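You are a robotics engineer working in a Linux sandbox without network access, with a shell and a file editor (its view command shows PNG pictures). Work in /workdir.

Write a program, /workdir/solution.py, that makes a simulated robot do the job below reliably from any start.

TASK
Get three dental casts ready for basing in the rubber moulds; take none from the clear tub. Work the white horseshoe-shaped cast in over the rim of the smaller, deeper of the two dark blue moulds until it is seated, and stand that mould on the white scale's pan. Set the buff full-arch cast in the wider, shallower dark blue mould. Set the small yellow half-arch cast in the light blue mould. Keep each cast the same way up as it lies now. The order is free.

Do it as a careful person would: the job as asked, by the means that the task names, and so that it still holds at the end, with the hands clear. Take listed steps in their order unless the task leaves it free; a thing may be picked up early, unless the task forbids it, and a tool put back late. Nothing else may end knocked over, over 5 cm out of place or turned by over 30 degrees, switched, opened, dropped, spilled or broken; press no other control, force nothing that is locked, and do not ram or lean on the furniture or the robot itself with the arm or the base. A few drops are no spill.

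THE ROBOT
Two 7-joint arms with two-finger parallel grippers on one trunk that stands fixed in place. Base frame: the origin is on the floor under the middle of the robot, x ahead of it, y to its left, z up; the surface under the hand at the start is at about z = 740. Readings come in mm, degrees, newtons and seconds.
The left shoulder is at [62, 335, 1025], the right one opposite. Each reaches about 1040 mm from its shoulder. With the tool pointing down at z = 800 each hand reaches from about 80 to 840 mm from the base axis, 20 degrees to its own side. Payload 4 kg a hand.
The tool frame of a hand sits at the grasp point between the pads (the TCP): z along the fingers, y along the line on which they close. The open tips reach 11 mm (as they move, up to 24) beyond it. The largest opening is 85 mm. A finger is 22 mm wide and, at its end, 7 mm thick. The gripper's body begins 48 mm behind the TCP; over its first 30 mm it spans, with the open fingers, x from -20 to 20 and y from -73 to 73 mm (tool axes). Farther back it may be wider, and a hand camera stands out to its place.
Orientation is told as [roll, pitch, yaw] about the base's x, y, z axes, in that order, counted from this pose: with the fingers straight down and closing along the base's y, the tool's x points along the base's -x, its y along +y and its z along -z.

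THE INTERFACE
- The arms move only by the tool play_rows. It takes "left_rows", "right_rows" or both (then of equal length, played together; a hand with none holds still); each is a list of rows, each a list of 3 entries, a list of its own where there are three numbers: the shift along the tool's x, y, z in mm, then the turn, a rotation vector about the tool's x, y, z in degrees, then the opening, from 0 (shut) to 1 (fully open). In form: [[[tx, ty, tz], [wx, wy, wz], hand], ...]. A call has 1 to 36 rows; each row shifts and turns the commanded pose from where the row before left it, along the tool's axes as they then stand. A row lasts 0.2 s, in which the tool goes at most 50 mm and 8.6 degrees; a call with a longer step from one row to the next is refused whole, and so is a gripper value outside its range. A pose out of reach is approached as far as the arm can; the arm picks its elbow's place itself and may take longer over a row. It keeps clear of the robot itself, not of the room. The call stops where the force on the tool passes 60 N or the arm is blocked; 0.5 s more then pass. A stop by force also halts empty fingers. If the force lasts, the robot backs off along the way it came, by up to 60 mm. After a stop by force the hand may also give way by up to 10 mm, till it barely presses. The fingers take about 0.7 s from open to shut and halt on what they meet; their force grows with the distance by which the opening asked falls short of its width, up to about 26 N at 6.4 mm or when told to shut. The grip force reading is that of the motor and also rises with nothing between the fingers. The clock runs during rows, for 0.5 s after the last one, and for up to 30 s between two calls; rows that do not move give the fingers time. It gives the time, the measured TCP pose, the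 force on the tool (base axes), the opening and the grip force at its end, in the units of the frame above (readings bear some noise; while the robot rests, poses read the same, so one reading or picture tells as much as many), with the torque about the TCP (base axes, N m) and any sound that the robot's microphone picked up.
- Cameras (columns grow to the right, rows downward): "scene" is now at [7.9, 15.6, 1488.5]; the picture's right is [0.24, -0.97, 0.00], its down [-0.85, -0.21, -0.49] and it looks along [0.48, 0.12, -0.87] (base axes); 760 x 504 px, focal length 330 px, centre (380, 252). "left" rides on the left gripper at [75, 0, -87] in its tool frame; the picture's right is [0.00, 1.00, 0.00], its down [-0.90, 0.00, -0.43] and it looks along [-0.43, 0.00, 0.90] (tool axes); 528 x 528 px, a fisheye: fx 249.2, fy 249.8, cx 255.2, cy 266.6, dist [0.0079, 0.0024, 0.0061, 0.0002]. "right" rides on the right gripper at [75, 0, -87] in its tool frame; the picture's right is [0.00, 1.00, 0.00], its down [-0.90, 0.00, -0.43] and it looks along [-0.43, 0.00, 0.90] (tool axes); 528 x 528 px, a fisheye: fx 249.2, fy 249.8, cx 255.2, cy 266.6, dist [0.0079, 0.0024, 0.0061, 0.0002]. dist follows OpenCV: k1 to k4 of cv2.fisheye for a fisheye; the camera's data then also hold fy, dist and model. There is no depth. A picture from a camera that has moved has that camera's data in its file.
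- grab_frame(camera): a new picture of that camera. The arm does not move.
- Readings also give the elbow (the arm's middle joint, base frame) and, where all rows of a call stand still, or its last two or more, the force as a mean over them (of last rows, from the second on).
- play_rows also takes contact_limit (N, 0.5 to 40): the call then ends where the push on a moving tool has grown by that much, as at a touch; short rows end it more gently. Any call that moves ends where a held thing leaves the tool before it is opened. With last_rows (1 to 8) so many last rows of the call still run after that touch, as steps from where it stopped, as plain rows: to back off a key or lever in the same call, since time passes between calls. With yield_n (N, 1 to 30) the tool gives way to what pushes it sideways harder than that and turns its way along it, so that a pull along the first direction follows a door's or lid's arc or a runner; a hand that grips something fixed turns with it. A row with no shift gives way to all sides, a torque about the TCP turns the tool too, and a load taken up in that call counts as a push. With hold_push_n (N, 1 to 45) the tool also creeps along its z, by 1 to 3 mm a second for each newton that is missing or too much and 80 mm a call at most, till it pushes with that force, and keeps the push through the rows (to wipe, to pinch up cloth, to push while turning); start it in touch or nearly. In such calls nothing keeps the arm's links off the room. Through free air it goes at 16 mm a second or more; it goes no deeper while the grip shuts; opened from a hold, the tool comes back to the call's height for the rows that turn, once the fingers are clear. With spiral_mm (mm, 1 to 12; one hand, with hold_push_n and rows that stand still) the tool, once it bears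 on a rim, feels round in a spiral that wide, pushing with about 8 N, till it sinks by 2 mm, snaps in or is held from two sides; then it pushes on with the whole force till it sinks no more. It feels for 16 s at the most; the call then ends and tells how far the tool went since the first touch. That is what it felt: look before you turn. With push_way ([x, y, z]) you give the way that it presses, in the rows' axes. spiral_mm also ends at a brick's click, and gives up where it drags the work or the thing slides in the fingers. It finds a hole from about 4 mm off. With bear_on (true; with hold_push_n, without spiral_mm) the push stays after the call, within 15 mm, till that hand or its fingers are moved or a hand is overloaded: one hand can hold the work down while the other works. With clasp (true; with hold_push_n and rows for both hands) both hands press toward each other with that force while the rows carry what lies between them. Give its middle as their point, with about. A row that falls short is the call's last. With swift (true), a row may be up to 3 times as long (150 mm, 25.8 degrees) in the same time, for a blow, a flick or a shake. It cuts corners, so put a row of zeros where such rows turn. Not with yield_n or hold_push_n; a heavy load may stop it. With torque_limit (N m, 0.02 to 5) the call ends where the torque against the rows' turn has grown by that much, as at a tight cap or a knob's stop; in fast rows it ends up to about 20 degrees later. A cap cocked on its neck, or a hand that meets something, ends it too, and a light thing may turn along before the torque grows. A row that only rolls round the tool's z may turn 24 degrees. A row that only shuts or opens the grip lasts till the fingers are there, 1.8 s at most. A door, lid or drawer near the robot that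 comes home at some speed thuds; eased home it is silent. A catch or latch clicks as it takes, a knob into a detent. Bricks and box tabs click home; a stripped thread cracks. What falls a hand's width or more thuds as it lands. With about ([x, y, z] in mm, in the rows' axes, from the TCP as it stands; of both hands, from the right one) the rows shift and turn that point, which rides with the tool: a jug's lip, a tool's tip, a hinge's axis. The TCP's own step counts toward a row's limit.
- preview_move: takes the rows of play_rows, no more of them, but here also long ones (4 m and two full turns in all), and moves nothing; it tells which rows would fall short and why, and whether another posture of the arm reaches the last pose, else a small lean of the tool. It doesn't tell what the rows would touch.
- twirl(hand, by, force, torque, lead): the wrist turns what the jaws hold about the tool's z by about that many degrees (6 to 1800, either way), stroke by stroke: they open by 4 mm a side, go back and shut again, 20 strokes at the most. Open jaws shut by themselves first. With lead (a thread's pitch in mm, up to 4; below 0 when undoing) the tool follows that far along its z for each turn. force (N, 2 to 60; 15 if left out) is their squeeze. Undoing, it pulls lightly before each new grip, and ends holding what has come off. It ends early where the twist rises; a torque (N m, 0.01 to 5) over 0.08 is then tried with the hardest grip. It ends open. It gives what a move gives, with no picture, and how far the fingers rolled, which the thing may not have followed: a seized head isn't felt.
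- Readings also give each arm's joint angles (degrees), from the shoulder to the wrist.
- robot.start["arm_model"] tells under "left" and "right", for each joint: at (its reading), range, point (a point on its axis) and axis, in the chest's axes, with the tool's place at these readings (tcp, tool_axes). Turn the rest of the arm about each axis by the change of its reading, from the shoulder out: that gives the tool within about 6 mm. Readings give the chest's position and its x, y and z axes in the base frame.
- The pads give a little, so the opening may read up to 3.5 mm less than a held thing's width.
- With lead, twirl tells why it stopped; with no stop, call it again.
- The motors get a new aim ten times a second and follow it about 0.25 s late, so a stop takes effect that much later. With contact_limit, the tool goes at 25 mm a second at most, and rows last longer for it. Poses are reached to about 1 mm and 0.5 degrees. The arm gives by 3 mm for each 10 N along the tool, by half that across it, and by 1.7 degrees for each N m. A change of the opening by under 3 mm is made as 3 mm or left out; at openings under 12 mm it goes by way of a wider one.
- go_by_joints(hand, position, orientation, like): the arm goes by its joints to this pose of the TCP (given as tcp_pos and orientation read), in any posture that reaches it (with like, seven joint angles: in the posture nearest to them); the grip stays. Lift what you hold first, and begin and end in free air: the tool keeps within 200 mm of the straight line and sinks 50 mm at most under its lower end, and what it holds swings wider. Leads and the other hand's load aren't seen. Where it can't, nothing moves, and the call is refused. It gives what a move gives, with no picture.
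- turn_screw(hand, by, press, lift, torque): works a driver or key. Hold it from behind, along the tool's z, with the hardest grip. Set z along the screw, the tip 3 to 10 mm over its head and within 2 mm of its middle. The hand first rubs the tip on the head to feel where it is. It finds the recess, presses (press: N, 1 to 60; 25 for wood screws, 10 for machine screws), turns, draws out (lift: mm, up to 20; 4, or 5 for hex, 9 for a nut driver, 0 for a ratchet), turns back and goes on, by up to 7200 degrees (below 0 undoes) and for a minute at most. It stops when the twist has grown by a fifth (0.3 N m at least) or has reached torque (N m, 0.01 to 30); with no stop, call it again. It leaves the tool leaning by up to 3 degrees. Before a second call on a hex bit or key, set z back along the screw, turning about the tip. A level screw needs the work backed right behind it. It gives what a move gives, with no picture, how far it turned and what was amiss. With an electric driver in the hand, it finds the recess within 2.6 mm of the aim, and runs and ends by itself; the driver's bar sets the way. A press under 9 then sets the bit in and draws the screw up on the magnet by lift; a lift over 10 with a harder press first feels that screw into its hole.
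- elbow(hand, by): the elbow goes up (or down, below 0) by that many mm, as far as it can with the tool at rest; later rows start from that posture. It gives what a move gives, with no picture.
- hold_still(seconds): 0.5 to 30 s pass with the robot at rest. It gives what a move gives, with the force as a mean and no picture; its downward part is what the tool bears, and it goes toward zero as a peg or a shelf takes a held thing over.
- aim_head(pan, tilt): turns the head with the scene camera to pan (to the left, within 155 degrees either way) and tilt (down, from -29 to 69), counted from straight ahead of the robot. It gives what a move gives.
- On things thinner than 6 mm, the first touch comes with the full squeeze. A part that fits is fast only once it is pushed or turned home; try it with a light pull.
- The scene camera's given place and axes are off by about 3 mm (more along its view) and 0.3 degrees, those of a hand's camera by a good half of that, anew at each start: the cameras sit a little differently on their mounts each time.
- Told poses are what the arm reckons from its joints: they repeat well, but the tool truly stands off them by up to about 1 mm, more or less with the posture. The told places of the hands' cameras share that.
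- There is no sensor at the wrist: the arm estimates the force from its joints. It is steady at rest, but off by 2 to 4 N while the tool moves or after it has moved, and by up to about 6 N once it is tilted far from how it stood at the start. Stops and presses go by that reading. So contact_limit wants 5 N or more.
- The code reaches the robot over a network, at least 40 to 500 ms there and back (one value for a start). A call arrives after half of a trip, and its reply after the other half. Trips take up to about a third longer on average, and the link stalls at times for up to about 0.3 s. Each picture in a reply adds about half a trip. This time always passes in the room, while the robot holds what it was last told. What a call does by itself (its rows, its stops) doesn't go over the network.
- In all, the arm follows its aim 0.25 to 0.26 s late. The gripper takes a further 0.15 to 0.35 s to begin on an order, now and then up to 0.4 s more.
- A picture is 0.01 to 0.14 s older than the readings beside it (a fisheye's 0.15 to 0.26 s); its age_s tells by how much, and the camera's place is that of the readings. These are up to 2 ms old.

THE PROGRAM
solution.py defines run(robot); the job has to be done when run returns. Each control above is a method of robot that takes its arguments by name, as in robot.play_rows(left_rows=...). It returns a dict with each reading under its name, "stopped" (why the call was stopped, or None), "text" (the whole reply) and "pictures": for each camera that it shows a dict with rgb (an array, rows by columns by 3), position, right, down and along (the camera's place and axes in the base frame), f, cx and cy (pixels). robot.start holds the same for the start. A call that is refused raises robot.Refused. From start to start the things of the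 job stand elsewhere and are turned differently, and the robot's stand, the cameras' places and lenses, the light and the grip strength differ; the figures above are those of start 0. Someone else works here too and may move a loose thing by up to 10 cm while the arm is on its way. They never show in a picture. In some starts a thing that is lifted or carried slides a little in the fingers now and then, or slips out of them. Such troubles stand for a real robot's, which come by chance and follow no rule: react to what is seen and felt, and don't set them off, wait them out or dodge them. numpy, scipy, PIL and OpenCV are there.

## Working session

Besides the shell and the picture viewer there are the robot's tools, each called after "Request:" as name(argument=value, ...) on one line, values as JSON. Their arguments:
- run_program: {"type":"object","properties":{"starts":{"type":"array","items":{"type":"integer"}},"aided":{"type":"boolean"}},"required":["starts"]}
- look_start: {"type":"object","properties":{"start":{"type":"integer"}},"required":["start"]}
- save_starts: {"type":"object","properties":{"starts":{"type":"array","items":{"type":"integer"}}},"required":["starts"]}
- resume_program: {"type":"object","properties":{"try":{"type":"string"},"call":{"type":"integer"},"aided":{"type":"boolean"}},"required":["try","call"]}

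Start 0 reads:
time_s: 0.0
left_tcp_pos: [517.2, 446.7, 986.3]
left_orientation: [0.1, -0.1, 0.0]
left_ft_force: [0.0, 0.0, 0.0]
left_torque: [0.0, 0.0, 0.0]
left_grip_width: 85.1
left_gripper_force: 0.0
left_joint angles: [24.7, 36.5, 67.3, 87.3, -34.0, 78.9, -134.8]
left_elbow: [296.0, 232.0, 1360.1]
right_tcp_pos: [532.8, -109.1, 993.4]
right_orientation: [0.0, -0.2, 0.1]
right_ft_force: [0.0, 0.0, 0.0]
right_torque: [0.0, 0.0, 0.0]
right_grip_width: 85.1
right_gripper_force: 0.0
right_joint angles: [9.6, 34.0, -27.7, 73.2, 15.6, 76.3, 143.2]
right_elbow: [291.1, -297.1, 1375.0]
chest position: [-0.0, 0.0, 1024.8]
chest axes: [[1.0, 0.0, 0.0], [0.0, 1.0, 0.0], [0.0, 0.0, 1.0]]
head pan, tilt: [13.7, 60.7]
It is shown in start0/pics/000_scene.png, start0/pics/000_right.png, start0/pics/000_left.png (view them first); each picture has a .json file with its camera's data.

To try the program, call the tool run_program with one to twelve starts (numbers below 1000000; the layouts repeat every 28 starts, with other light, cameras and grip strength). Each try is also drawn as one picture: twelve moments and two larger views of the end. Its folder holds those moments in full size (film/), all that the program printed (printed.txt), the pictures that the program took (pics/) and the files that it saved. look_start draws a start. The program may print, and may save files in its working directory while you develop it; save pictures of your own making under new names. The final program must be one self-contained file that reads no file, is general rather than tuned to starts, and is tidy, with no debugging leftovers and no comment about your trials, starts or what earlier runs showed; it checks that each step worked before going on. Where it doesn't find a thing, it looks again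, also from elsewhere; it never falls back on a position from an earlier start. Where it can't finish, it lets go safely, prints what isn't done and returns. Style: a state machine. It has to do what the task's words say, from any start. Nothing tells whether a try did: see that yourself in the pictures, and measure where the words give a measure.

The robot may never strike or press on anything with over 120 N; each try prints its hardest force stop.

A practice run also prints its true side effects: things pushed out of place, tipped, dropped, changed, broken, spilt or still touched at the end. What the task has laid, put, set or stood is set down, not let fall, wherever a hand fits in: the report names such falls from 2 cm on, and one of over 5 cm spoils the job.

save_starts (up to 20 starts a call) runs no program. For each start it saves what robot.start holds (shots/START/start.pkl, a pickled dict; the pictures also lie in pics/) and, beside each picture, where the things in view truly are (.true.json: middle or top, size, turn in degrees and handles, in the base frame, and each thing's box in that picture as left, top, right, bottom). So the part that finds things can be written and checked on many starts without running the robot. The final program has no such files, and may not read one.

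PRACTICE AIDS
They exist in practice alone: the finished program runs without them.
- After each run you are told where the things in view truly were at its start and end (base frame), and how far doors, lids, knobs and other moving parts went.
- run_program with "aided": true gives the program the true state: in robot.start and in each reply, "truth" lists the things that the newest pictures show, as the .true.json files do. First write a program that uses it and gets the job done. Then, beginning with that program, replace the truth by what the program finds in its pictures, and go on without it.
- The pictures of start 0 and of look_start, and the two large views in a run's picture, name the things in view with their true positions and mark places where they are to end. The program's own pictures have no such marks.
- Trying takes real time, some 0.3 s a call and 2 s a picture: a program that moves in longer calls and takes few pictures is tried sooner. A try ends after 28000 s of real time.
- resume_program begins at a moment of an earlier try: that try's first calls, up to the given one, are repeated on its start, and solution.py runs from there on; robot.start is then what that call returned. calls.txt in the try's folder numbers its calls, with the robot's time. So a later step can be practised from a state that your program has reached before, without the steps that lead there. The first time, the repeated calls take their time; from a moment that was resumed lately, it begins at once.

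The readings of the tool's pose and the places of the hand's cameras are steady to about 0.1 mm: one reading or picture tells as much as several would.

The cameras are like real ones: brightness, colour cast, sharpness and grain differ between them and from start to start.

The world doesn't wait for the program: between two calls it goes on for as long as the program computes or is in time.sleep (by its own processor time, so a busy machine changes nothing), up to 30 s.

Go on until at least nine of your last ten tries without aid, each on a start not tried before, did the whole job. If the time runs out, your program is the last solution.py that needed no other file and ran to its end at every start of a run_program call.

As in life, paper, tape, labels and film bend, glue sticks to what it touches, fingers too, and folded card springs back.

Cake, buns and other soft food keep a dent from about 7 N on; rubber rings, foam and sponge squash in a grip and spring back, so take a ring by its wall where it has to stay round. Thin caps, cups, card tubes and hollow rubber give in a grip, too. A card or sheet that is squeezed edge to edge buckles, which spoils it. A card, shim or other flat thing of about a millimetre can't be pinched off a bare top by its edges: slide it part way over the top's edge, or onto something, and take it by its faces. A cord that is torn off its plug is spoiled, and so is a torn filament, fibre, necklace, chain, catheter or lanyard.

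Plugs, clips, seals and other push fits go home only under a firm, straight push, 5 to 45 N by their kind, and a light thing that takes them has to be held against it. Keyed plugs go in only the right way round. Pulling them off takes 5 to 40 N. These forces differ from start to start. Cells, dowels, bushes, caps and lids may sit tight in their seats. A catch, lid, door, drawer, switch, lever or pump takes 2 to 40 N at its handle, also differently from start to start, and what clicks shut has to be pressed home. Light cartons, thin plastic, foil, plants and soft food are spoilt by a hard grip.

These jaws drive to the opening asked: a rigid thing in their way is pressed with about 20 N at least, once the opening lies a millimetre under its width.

```bash
cd /workdir; ls -laR . | head -50; cat start0/pics/*.json; nproc; python3 -c "import cv2, numpy, scipy; print(cv2.__version__, numpy.__version__, scipy.__version__)"
```

```text
.:
total 16
drwxr-xr-x  4 agent agent 4096 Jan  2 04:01 .
drwxr-xr-x 22 root  root  4096 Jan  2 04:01 ..
drwxr-xr-x  2 agent agent 4096 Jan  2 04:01 pics
drwxr-xr-x  3 agent agent 4096 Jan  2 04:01 start0

./pics:
total 8
drwxr-xr-x 2 agent agent 4096 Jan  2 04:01 .
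drwxr-xr-x 4 agent agent 4096 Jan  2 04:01 ..

./start0:
total 12
drwxr-xr-x 3 agent agent 4096 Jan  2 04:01 .
drwxr-xr-x 4 agent agent 4096 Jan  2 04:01 ..
drwxr-xr-x 2 agent agent 4096 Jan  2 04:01 pics

./start0/pics:
total 1332
drwxr-xr-x 2 agent agent   4096 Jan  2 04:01 .
drwxr-xr-x 3 agent agent   4096 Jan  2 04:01 ..
-rw-r--r-- 1 agent agent    268 Jan  1  1970 000_left.json
-rw-r--r-- 1 agent agent 438369 Jan  1  1970 000_left.png
-rw-r--r-- 1 agent agent    271 Jan  1  1970 000_right.json
-rw-r--r-- 1 agent agent 320558 Jan  1  1970 000_right.png
-rw-r--r-- 1 agent agent    193 Jan  1  1970 000_scene.json
-rw-r--r-- 1 agent agent 576436 Jan  1  1970 000_scene.png
{"position": [441.7, 446.5, 1074.2], "right": [0.0004, 1.0, 0.0004], "down": [0.9022, -0.0006, 0.4313], "along": [0.4313, 0.0002, -0.9022], "f": 249.2, "cx": 255.2, "cy": 266.6, "fy": 249.8, "dist": [0.0079, 0.0024, 0.0061, 0.0002], "model": "fisheye", "age_s": 0.181}{"position": [457.1, -109.3, 1080.7], "right": [-0.0008, 1.0, -0.0015], "down": [0.9015, 0.0014, 0.4328], "along": [0.4328, -0.0009, -0.9015], "f": 249.2, "cx": 255.2, "cy": 266.6, "fy": 249.8, "dist": [0.0079, 0.0024, 0.0061, 0.0002], "model": "fisheye", "age_s": 0.163}{"position": [7.9, 15.6, 1488.5], "right": [0.2361, -0.9717, 0.0], "down": [-0.8477, -0.2059, -0.4889], "along": [0.4751, 0.1154, -0.8723], "f": 330.0, "cx": 380.0, "cy": 252.0, "age_s": 0.027}2
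4.12.0 2.3.5 1.16.1
```

View /workdir/start0/pics/000_scene.png

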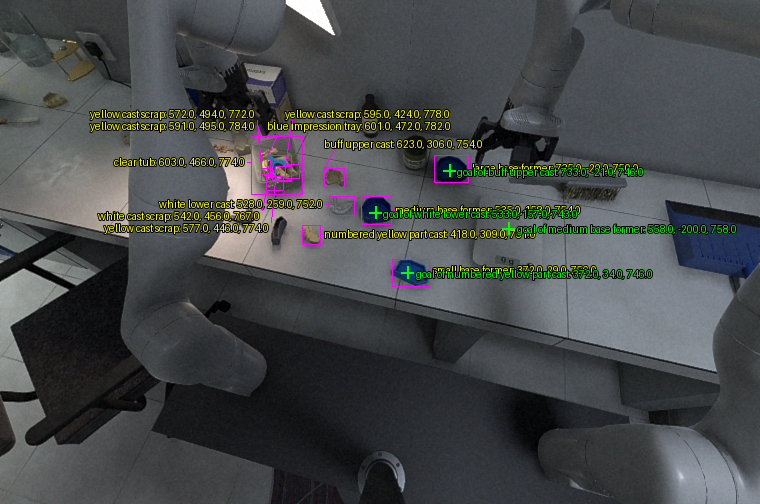

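View /workdir/start0/pics/000_right.png

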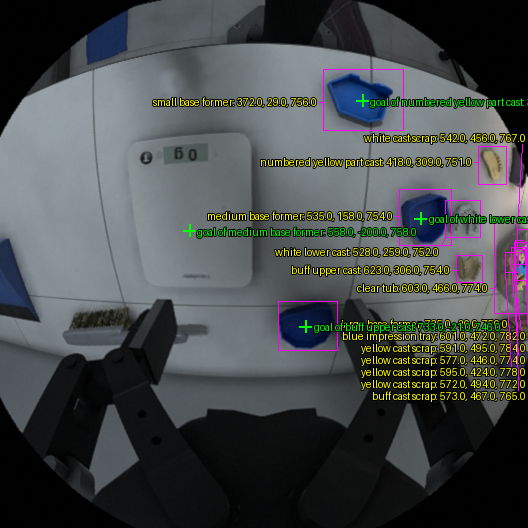

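View /workdir/start0/pics/000_left.png

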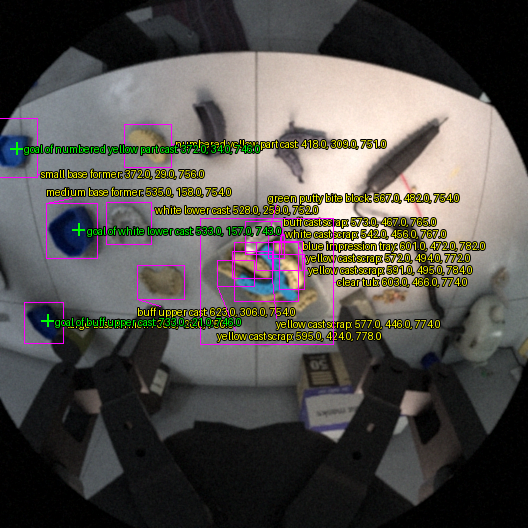

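Request:
save_starts(starts=[0,1,2,3,4,5,6,7,8,9,10,11,12,13])

```text
shots/0: start.pkl, pics/000_scene.true.json, pics/000_right.true.json, pics/000_left.true.json
shots/1: start.pkl, pics/000_scene.true.json, pics/000_right.true.json, pics/000_left.true.json
shots/2: start.pkl, pics/000_scene.true.json, pics/000_right.true.json, pics/000_left.true.json
shots/3: start.pkl, pics/000_scene.true.json, pics/000_right.true.json, pics/000_left.true.json
shots/4: start.pkl, pics/000_scene.true.json, pics/000_right.true.json, pics/000_left.true.json
shots/5: start.pkl, pics/000_scene.true.json, pics/000_right.true.json, pics/000_left.true.json
shots/6: start.pkl, pics/000_scene.true.json, pics/000_right.true.json, pics/000_left.true.json
shots/7: start.pkl, pics/000_scene.true.json, pics/000_right.true.json, pics/000_left.true.json
shots/8: start.pkl, pics/000_scene.true.json, pics/000_right.true.json, pics/000_left.true.json
shots/9: start.pkl, pics/000_scene.true.json, pics/000_right.true.json, pics/000_left.true.json
shots/10: start.pkl, pics/000_scene.true.json, pics/000_right.true.json, pics/000_left.true.json
shots/11: start.pkl, pics/000_scene.true.json, pics/000_right.true.json, pics/000_left.true.json
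shots/12: start.pkl, pics/000_scene.true.json, pics/000_right.true.json, pics/000_left.true.json
shots/13: start.pkl, pics/000_scene.true.json, pics/000_right.true.json, pics/000_left.true.json
```

```bash
cd /workdir; ls -R shots/0; cat shots/0/pics/000_scene.true.json; python3 -c "
import pickle
d=pickle.load(open('shots/0/start.pkl','rb'))
for k,v in d.items():
    if k=='pictures':
        for c,p in v.items(): print(c,{a:(b if a!='rgb' else b.shape) for a,b in p.items()})
    else: print(k,repr(v)[:3000])
"
```

```text
shots/0:
pics
start.pkl

shots/0/pics:
000_left.json
000_left.png
000_left.true.json
000_right.json
000_right.png
000_right.true.json
000_scene.json
000_scene.png
000_scene.true.json
{"time_s": 0.0, "things": [{"name": "white lower cast", "centre": [528.0, 259.0, 752.0], "size": [70.0, 57.0, 24.0], "yaw": -88.0, "tilt": 0, "foot_top_z": [740.0, 764.0], "box": [329, 196, 354, 215]}, {"name": "medium base former", "centre": [535.0, 158.0, 754.0], "size": [82.0, 75.0, 28.0], "yaw": 111.0, "tilt": 0, "foot_top_z": [740.0, 768.0], "box": [361, 196, 391, 224]}, {"name": "kitchen scale pan", "top": [558.0, -200.0, 758.0], "size": [146.0, 140.0], "yaw": -90.0}, {"name": "buff upper cast", "centre": [623.0, 306.0, 754.0], "size": [63.0, 60.0, 28.0], "yaw": -78.0, "tilt": 0, "foot_top_z": [740.0, 768.0], "box": [324, 168, 344, 187]}, {"name": "large base former", "centre": [735.0, -20.0, 750.0], "size": [96.0, 88.0, 20.0], "yaw": 105.0, "tilt": 0, "foot_top_z": [740.0, 760.0], "box": [434, 155, 468, 182]}, {"name": "numbered yellow part cast", "centre": [418.0, 309.0, 751.0], "size": [36.0, 65.0, 22.0], "yaw": -46.0, "tilt": 0, "foot_top_z": [740.0, 762.0], "box": [302, 225, 320, 244]}, {"name": "small base former", "centre": [372.0, 29.0, 756.0], "size": [90.0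, 68.0, 33.0], "yaw": 99.0, "tilt": 0, "foot_top_z": [740.0, 773.0], "box": [392, 259, 429, 286]}, {"name": "blue impression tray", "centre": [601.0, 472.0, 782.0], "size": [65.0, 83.0, 10.0], "yaw": 139.0, "tilt": 16, "foot_top_z": [766.0, 797.0], "box": [267, 155, 291, 181]}, {"name": "white cast scrap", "centre": [542.0, 456.0, 767.0], "size": [58.0, 22.0, 20.0], "yaw": -66.0, "tilt": 65, "foot_top_z": [739.0, 795.0], "box": [266, 176, 283, 190]}, {"name": "yellow cast scrap", "centre": [591.0, 495.0, 784.0], "size": [57.0, 23.0, 20.0], "yaw": -157.0, "tilt": 47, "foot_top_z": [761.0, 806.0], "box": [261, 159, 270, 174]}, {"name": "yellow cast scrap", "centre": [577.0, 446.0, 774.0], "size": [57.0, 22.0, 20.0], "yaw": -121.0, "tilt": 37, "foot_top_z": [757.0, 790.0], "box": [275, 166, 291, 180]}, {"name": "yellow cast scrap", "centre": [595.0, 424.0, 778.0], "size": [59.0, 23.0, 20.0], "yaw": -130.0, "tilt": 5, "foot_top_z": [766.0, 789.0], "box": [285, 164, 299, 178]}, {"name": "yellow cast scrap", "centre": [572.0, 494.0, 772.0], "size": [57.0, 22.0, 20.0], "yaw": -146.0, "tilt": 21, "foot_top_z": [757.0, 787.0], "box": [261, 168, 272, 181]}, {"name": "buff cast scrap", "centre": [573.0, 467.0, 765.0], "size": [58.0, 22.0, 20.0], "yaw": -144.0, "tilt": 9, "foot_top_z": [751.0, 779.0]}, {"name": "clear tub", "centre": [603.0, 466.0, 774.0], "size": [152.0, 116.0, 69.0], "yaw": -147.0, "tilt": 0, "foot_top_z": [740.0, 809.0], "box": [251, 136, 302, 194]}, {"name": "green putty bite block", "centre": [567.0, 482.0, 754.0], "size": [58.0, 23.0, 20.0], "yaw": -147.0, "tilt": 0, "foot_top_z": [744.0, 764.0]}]}stopped None
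text 'time_s: 0.0\nleft_tcp_pos: [517.2, 446.7, 986.3]\nleft_orientation: [0.1, -0.1, 0.0]\nleft_ft_force: [0.0, 0.0, 0.0]\nleft_torque: [0.0, 0.0, 0.0]\nleft_grip_width: 85.1\nleft_gripper_force: 0.0\nleft_joint angles: [24.7, 36.5, 67.3, 87.3, -34.0, 78.9, -134.8]\nleft_elbow: [296.0, 232.0, 1360.1]\nright_tcp_pos: [532.8, -109.1, 993.4]\nright_orientation: [0.0, -0.2, 0.1]\nright_ft_force: [0.0, 0.0, 0.0]\nright_torque: [0.0, 0.0, 0.0]\nright_grip_width: 85.1\nright_gripper_force: 0.0\nright_joint angles: [9.6, 34.0, -27.7, 73.2, 15.6, 76.3, 143.2]\nright_elbow: [291.1, -297.1, 1375.0]\nchest position: [-0.0, 0.0, 1024.8]\nchest axes: [[1.0, 0.0, 0.0], [0.0, 1.0, 0.0], [0.0, 0.0, 1.0]]\nhead pan, tilt: [13.7, 60.7]'
time_s 0.0
left_tcp_pos [517.2, 446.7, 986.3]
left_orientation [0.1, -0.1, 0.0]
left_ft_force [0.0, 0.0, 0.0]
left_torque [0.0, 0.0, 0.0]
left_grip_width 85.1
left_gripper_force 0.0
left_joint angles [24.7, 36.5, 67.3, 87.3, -34.0, 78.9, -134.8]
left_elbow [296.0, 232.0, 1360.1]
right_tcp_pos [532.8, -109.1, 993.4]
right_orientation [0.0, -0.2, 0.1]
right_ft_force [0.0, 0.0, 0.0]
right_torque [0.0, 0.0, 0.0]
right_grip_width 85.1
right_gripper_force 0.0
right_joint angles [9.6, 34.0, -27.7, 73.2, 15.6, 76.3, 143.2]
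right_elbow [291.1, -297.1, 1375.0]
chest position [-0.0, 0.0, 1024.8]
chest axes [[1.0, 0.0, 0.0], [0.0, 1.0, 0.0], [0.0, 0.0, 1.0]]
head pan, tilt [13.7, 60.7]
scene {'position': array([   7.9,   15.6, 1488.5]), 'right': array([ 0.2361, -0.9717,  0.    ]), 'down': array([-0.8477, -0.2059, -0.4889]), 'along': array([ 0.4751,  0.1154, -0.8723]), 'f': 330.0, 'cx': 380.0, 'cy': 252.0, 'age_s': 0.027, 'rgb': (504, 760, 3)}
right {'position': array([ 457.1, -109.3, 1080.7]), 'right': array([-8.0e-04,  1.0e+00, -1.5e-03]), 'down': array([0.9015, 0.0014, 0.4328]), 'along': array([ 4.328e-01, -9.000e-04, -9.015e-01]), 'f': 249.2, 'cx': 255.2, 'cy': 266.6, 'fy': 249.8, 'dist': array([0.0079, 0.0024, 0.0061, 0.0002]), 'model': 'fisheye', 'age_s': 0.163, 'rgb': (528, 528, 3)}
left {'position': array([ 441.7,  446.5, 1074.2]), 'right': array([4.e-04, 1.e+00, 4.e-04]), 'down': array([ 9.022e-01, -6.000e-04,  4.313e-01]), 'along': array([ 4.313e-01,  2.000e-04, -9.022e-01]), 'f': 249.2, 'cx': 255.2, 'cy': 266.6, 'fy': 249.8, 'dist': array([0.0079, 0.0024, 0.0061, 0.0002]), 'model': 'fisheye', 'age_s': 0.181, 'rgb': (528, 528, 3)}
arm_model {'left': {'at': [24.7, 36.5, 67.33, 87.29, -34.03, 78.89, -134.79], 'range': [[-175.0, 175.0], [-126.0, 126.0], [-175.0, 175.0], [2.0, 145.0], [-175.0, 175.0], [-117.0, 117.0], [-175.0, 175.0]], 'point': [[60.0, 330.0, -128.4], [62.2, 334.9, 0.0], [178.6, 288.4, 169.1], [295.6, 231.9, 334.7], [443.0, 372.8, 291.4], [516.4, 446.5, 271.2], [516.8, 446.5, 103.7]], 'axis': [[0.0, 0.0, -1.0], [0.4178, 0.9085, 0.0], [0.5404, -0.2485, 0.8038], [-0.5129, 0.66, 0.5489], [0.6918, 0.6964, -0.1909], [-0.7095, 0.7047, -0.0004], [0.0016, 0.0009, -1.0]], 'slides': [False, False, False, False, False, False, False], 'tcp': [517.0, 446.7, -38.3], 'tool_axes': [[-1.0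, 0.0003, -0.0016], [0.0003, 1.0, 0.0009], [0.0016, 0.0009, -1.0]]}, 'right': {'at': [9.56, 34.03, -27.67, 73.24, 15.64, 76.26, 143.25], 'range': [[-175.0, 175.0], [-126.0, 126.0], [-175.0, 175.0], [2.0, 145.0], [-175.0, 175.0], [-117.0, 117.0], [-175.0, 175.0]], 'point': [[60.0, -330.0, -128.4], [60.9, -335.3, 0.0], [178.1, -322.0, 174.3], [290.8, -297.3, 350.4], [449.7, -170.8, 302.9], [532.0, -109.0, 278.0], [532.4, -109.0, 110.5]], 'axis': [[0.0, 0.0, 1.0], [-0.1662, 0.9861, 0.0], [-0.5519, -0.093, -0.8287], [-0.5266, 0.8094, 0.2599], [-0.7783, -0.582, 0.2356], [-0.5993, 0.8005, -0.0022], [-0.0029, 0.0006, 1.0]], 'slides': [False, False, False, False, False, False, False], 'tcp': [532.8, -109.1, -31.5], 'tool_axes': [[-1.0, -0.0012, -0.0029], [-0.0011, 1.0, -0.0006], [0.0029, -0.0006, -1.0]]}}
```

Request:
save_starts(starts=[14,15,16,17,18,19,20,21,22,23,24,25,26,27])

```text
shots/14: start.pkl, pics/000_scene.true.json, pics/000_right.true.json, pics/000_left.true.json
shots/15: start.pkl, pics/000_scene.true.json, pics/000_right.true.json, pics/000_left.true.json
shots/16: start.pkl, pics/000_scene.true.json, pics/000_right.true.json, pics/000_left.true.json
shots/17: start.pkl, pics/000_scene.true.json, pics/000_right.true.json, pics/000_left.true.json
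shots/18: start.pkl, pics/000_scene.true.json, pics/000_right.true.json, pics/000_left.true.json
shots/19: start.pkl, pics/000_scene.true.json, pics/000_right.true.json, pics/000_left.true.json
shots/20: start.pkl, pics/000_scene.true.json, pics/000_right.true.json, pics/000_left.true.json
shots/21: start.pkl, pics/000_scene.true.json, pics/000_right.true.json, pics/000_left.true.json
shots/22: start.pkl, pics/000_scene.true.json, pics/000_right.true.json, pics/000_left.true.json
shots/23: start.pkl, pics/000_scene.true.json, pics/000_right.true.json, pics/000_left.true.json
shots/24: start.pkl, pics/000_scene.true.json, pics/000_right.true.json, pics/000_left.true.json
shots/25: start.pkl, pics/000_scene.true.json, pics/000_right.true.json, pics/000_left.true.json
shots/26: start.pkl, pics/000_scene.true.json, pics/000_right.true.json, pics/000_left.true.json
shots/27: start.pkl, pics/000_scene.true.json, pics/000_right.true.json, pics/000_left.true.json
```

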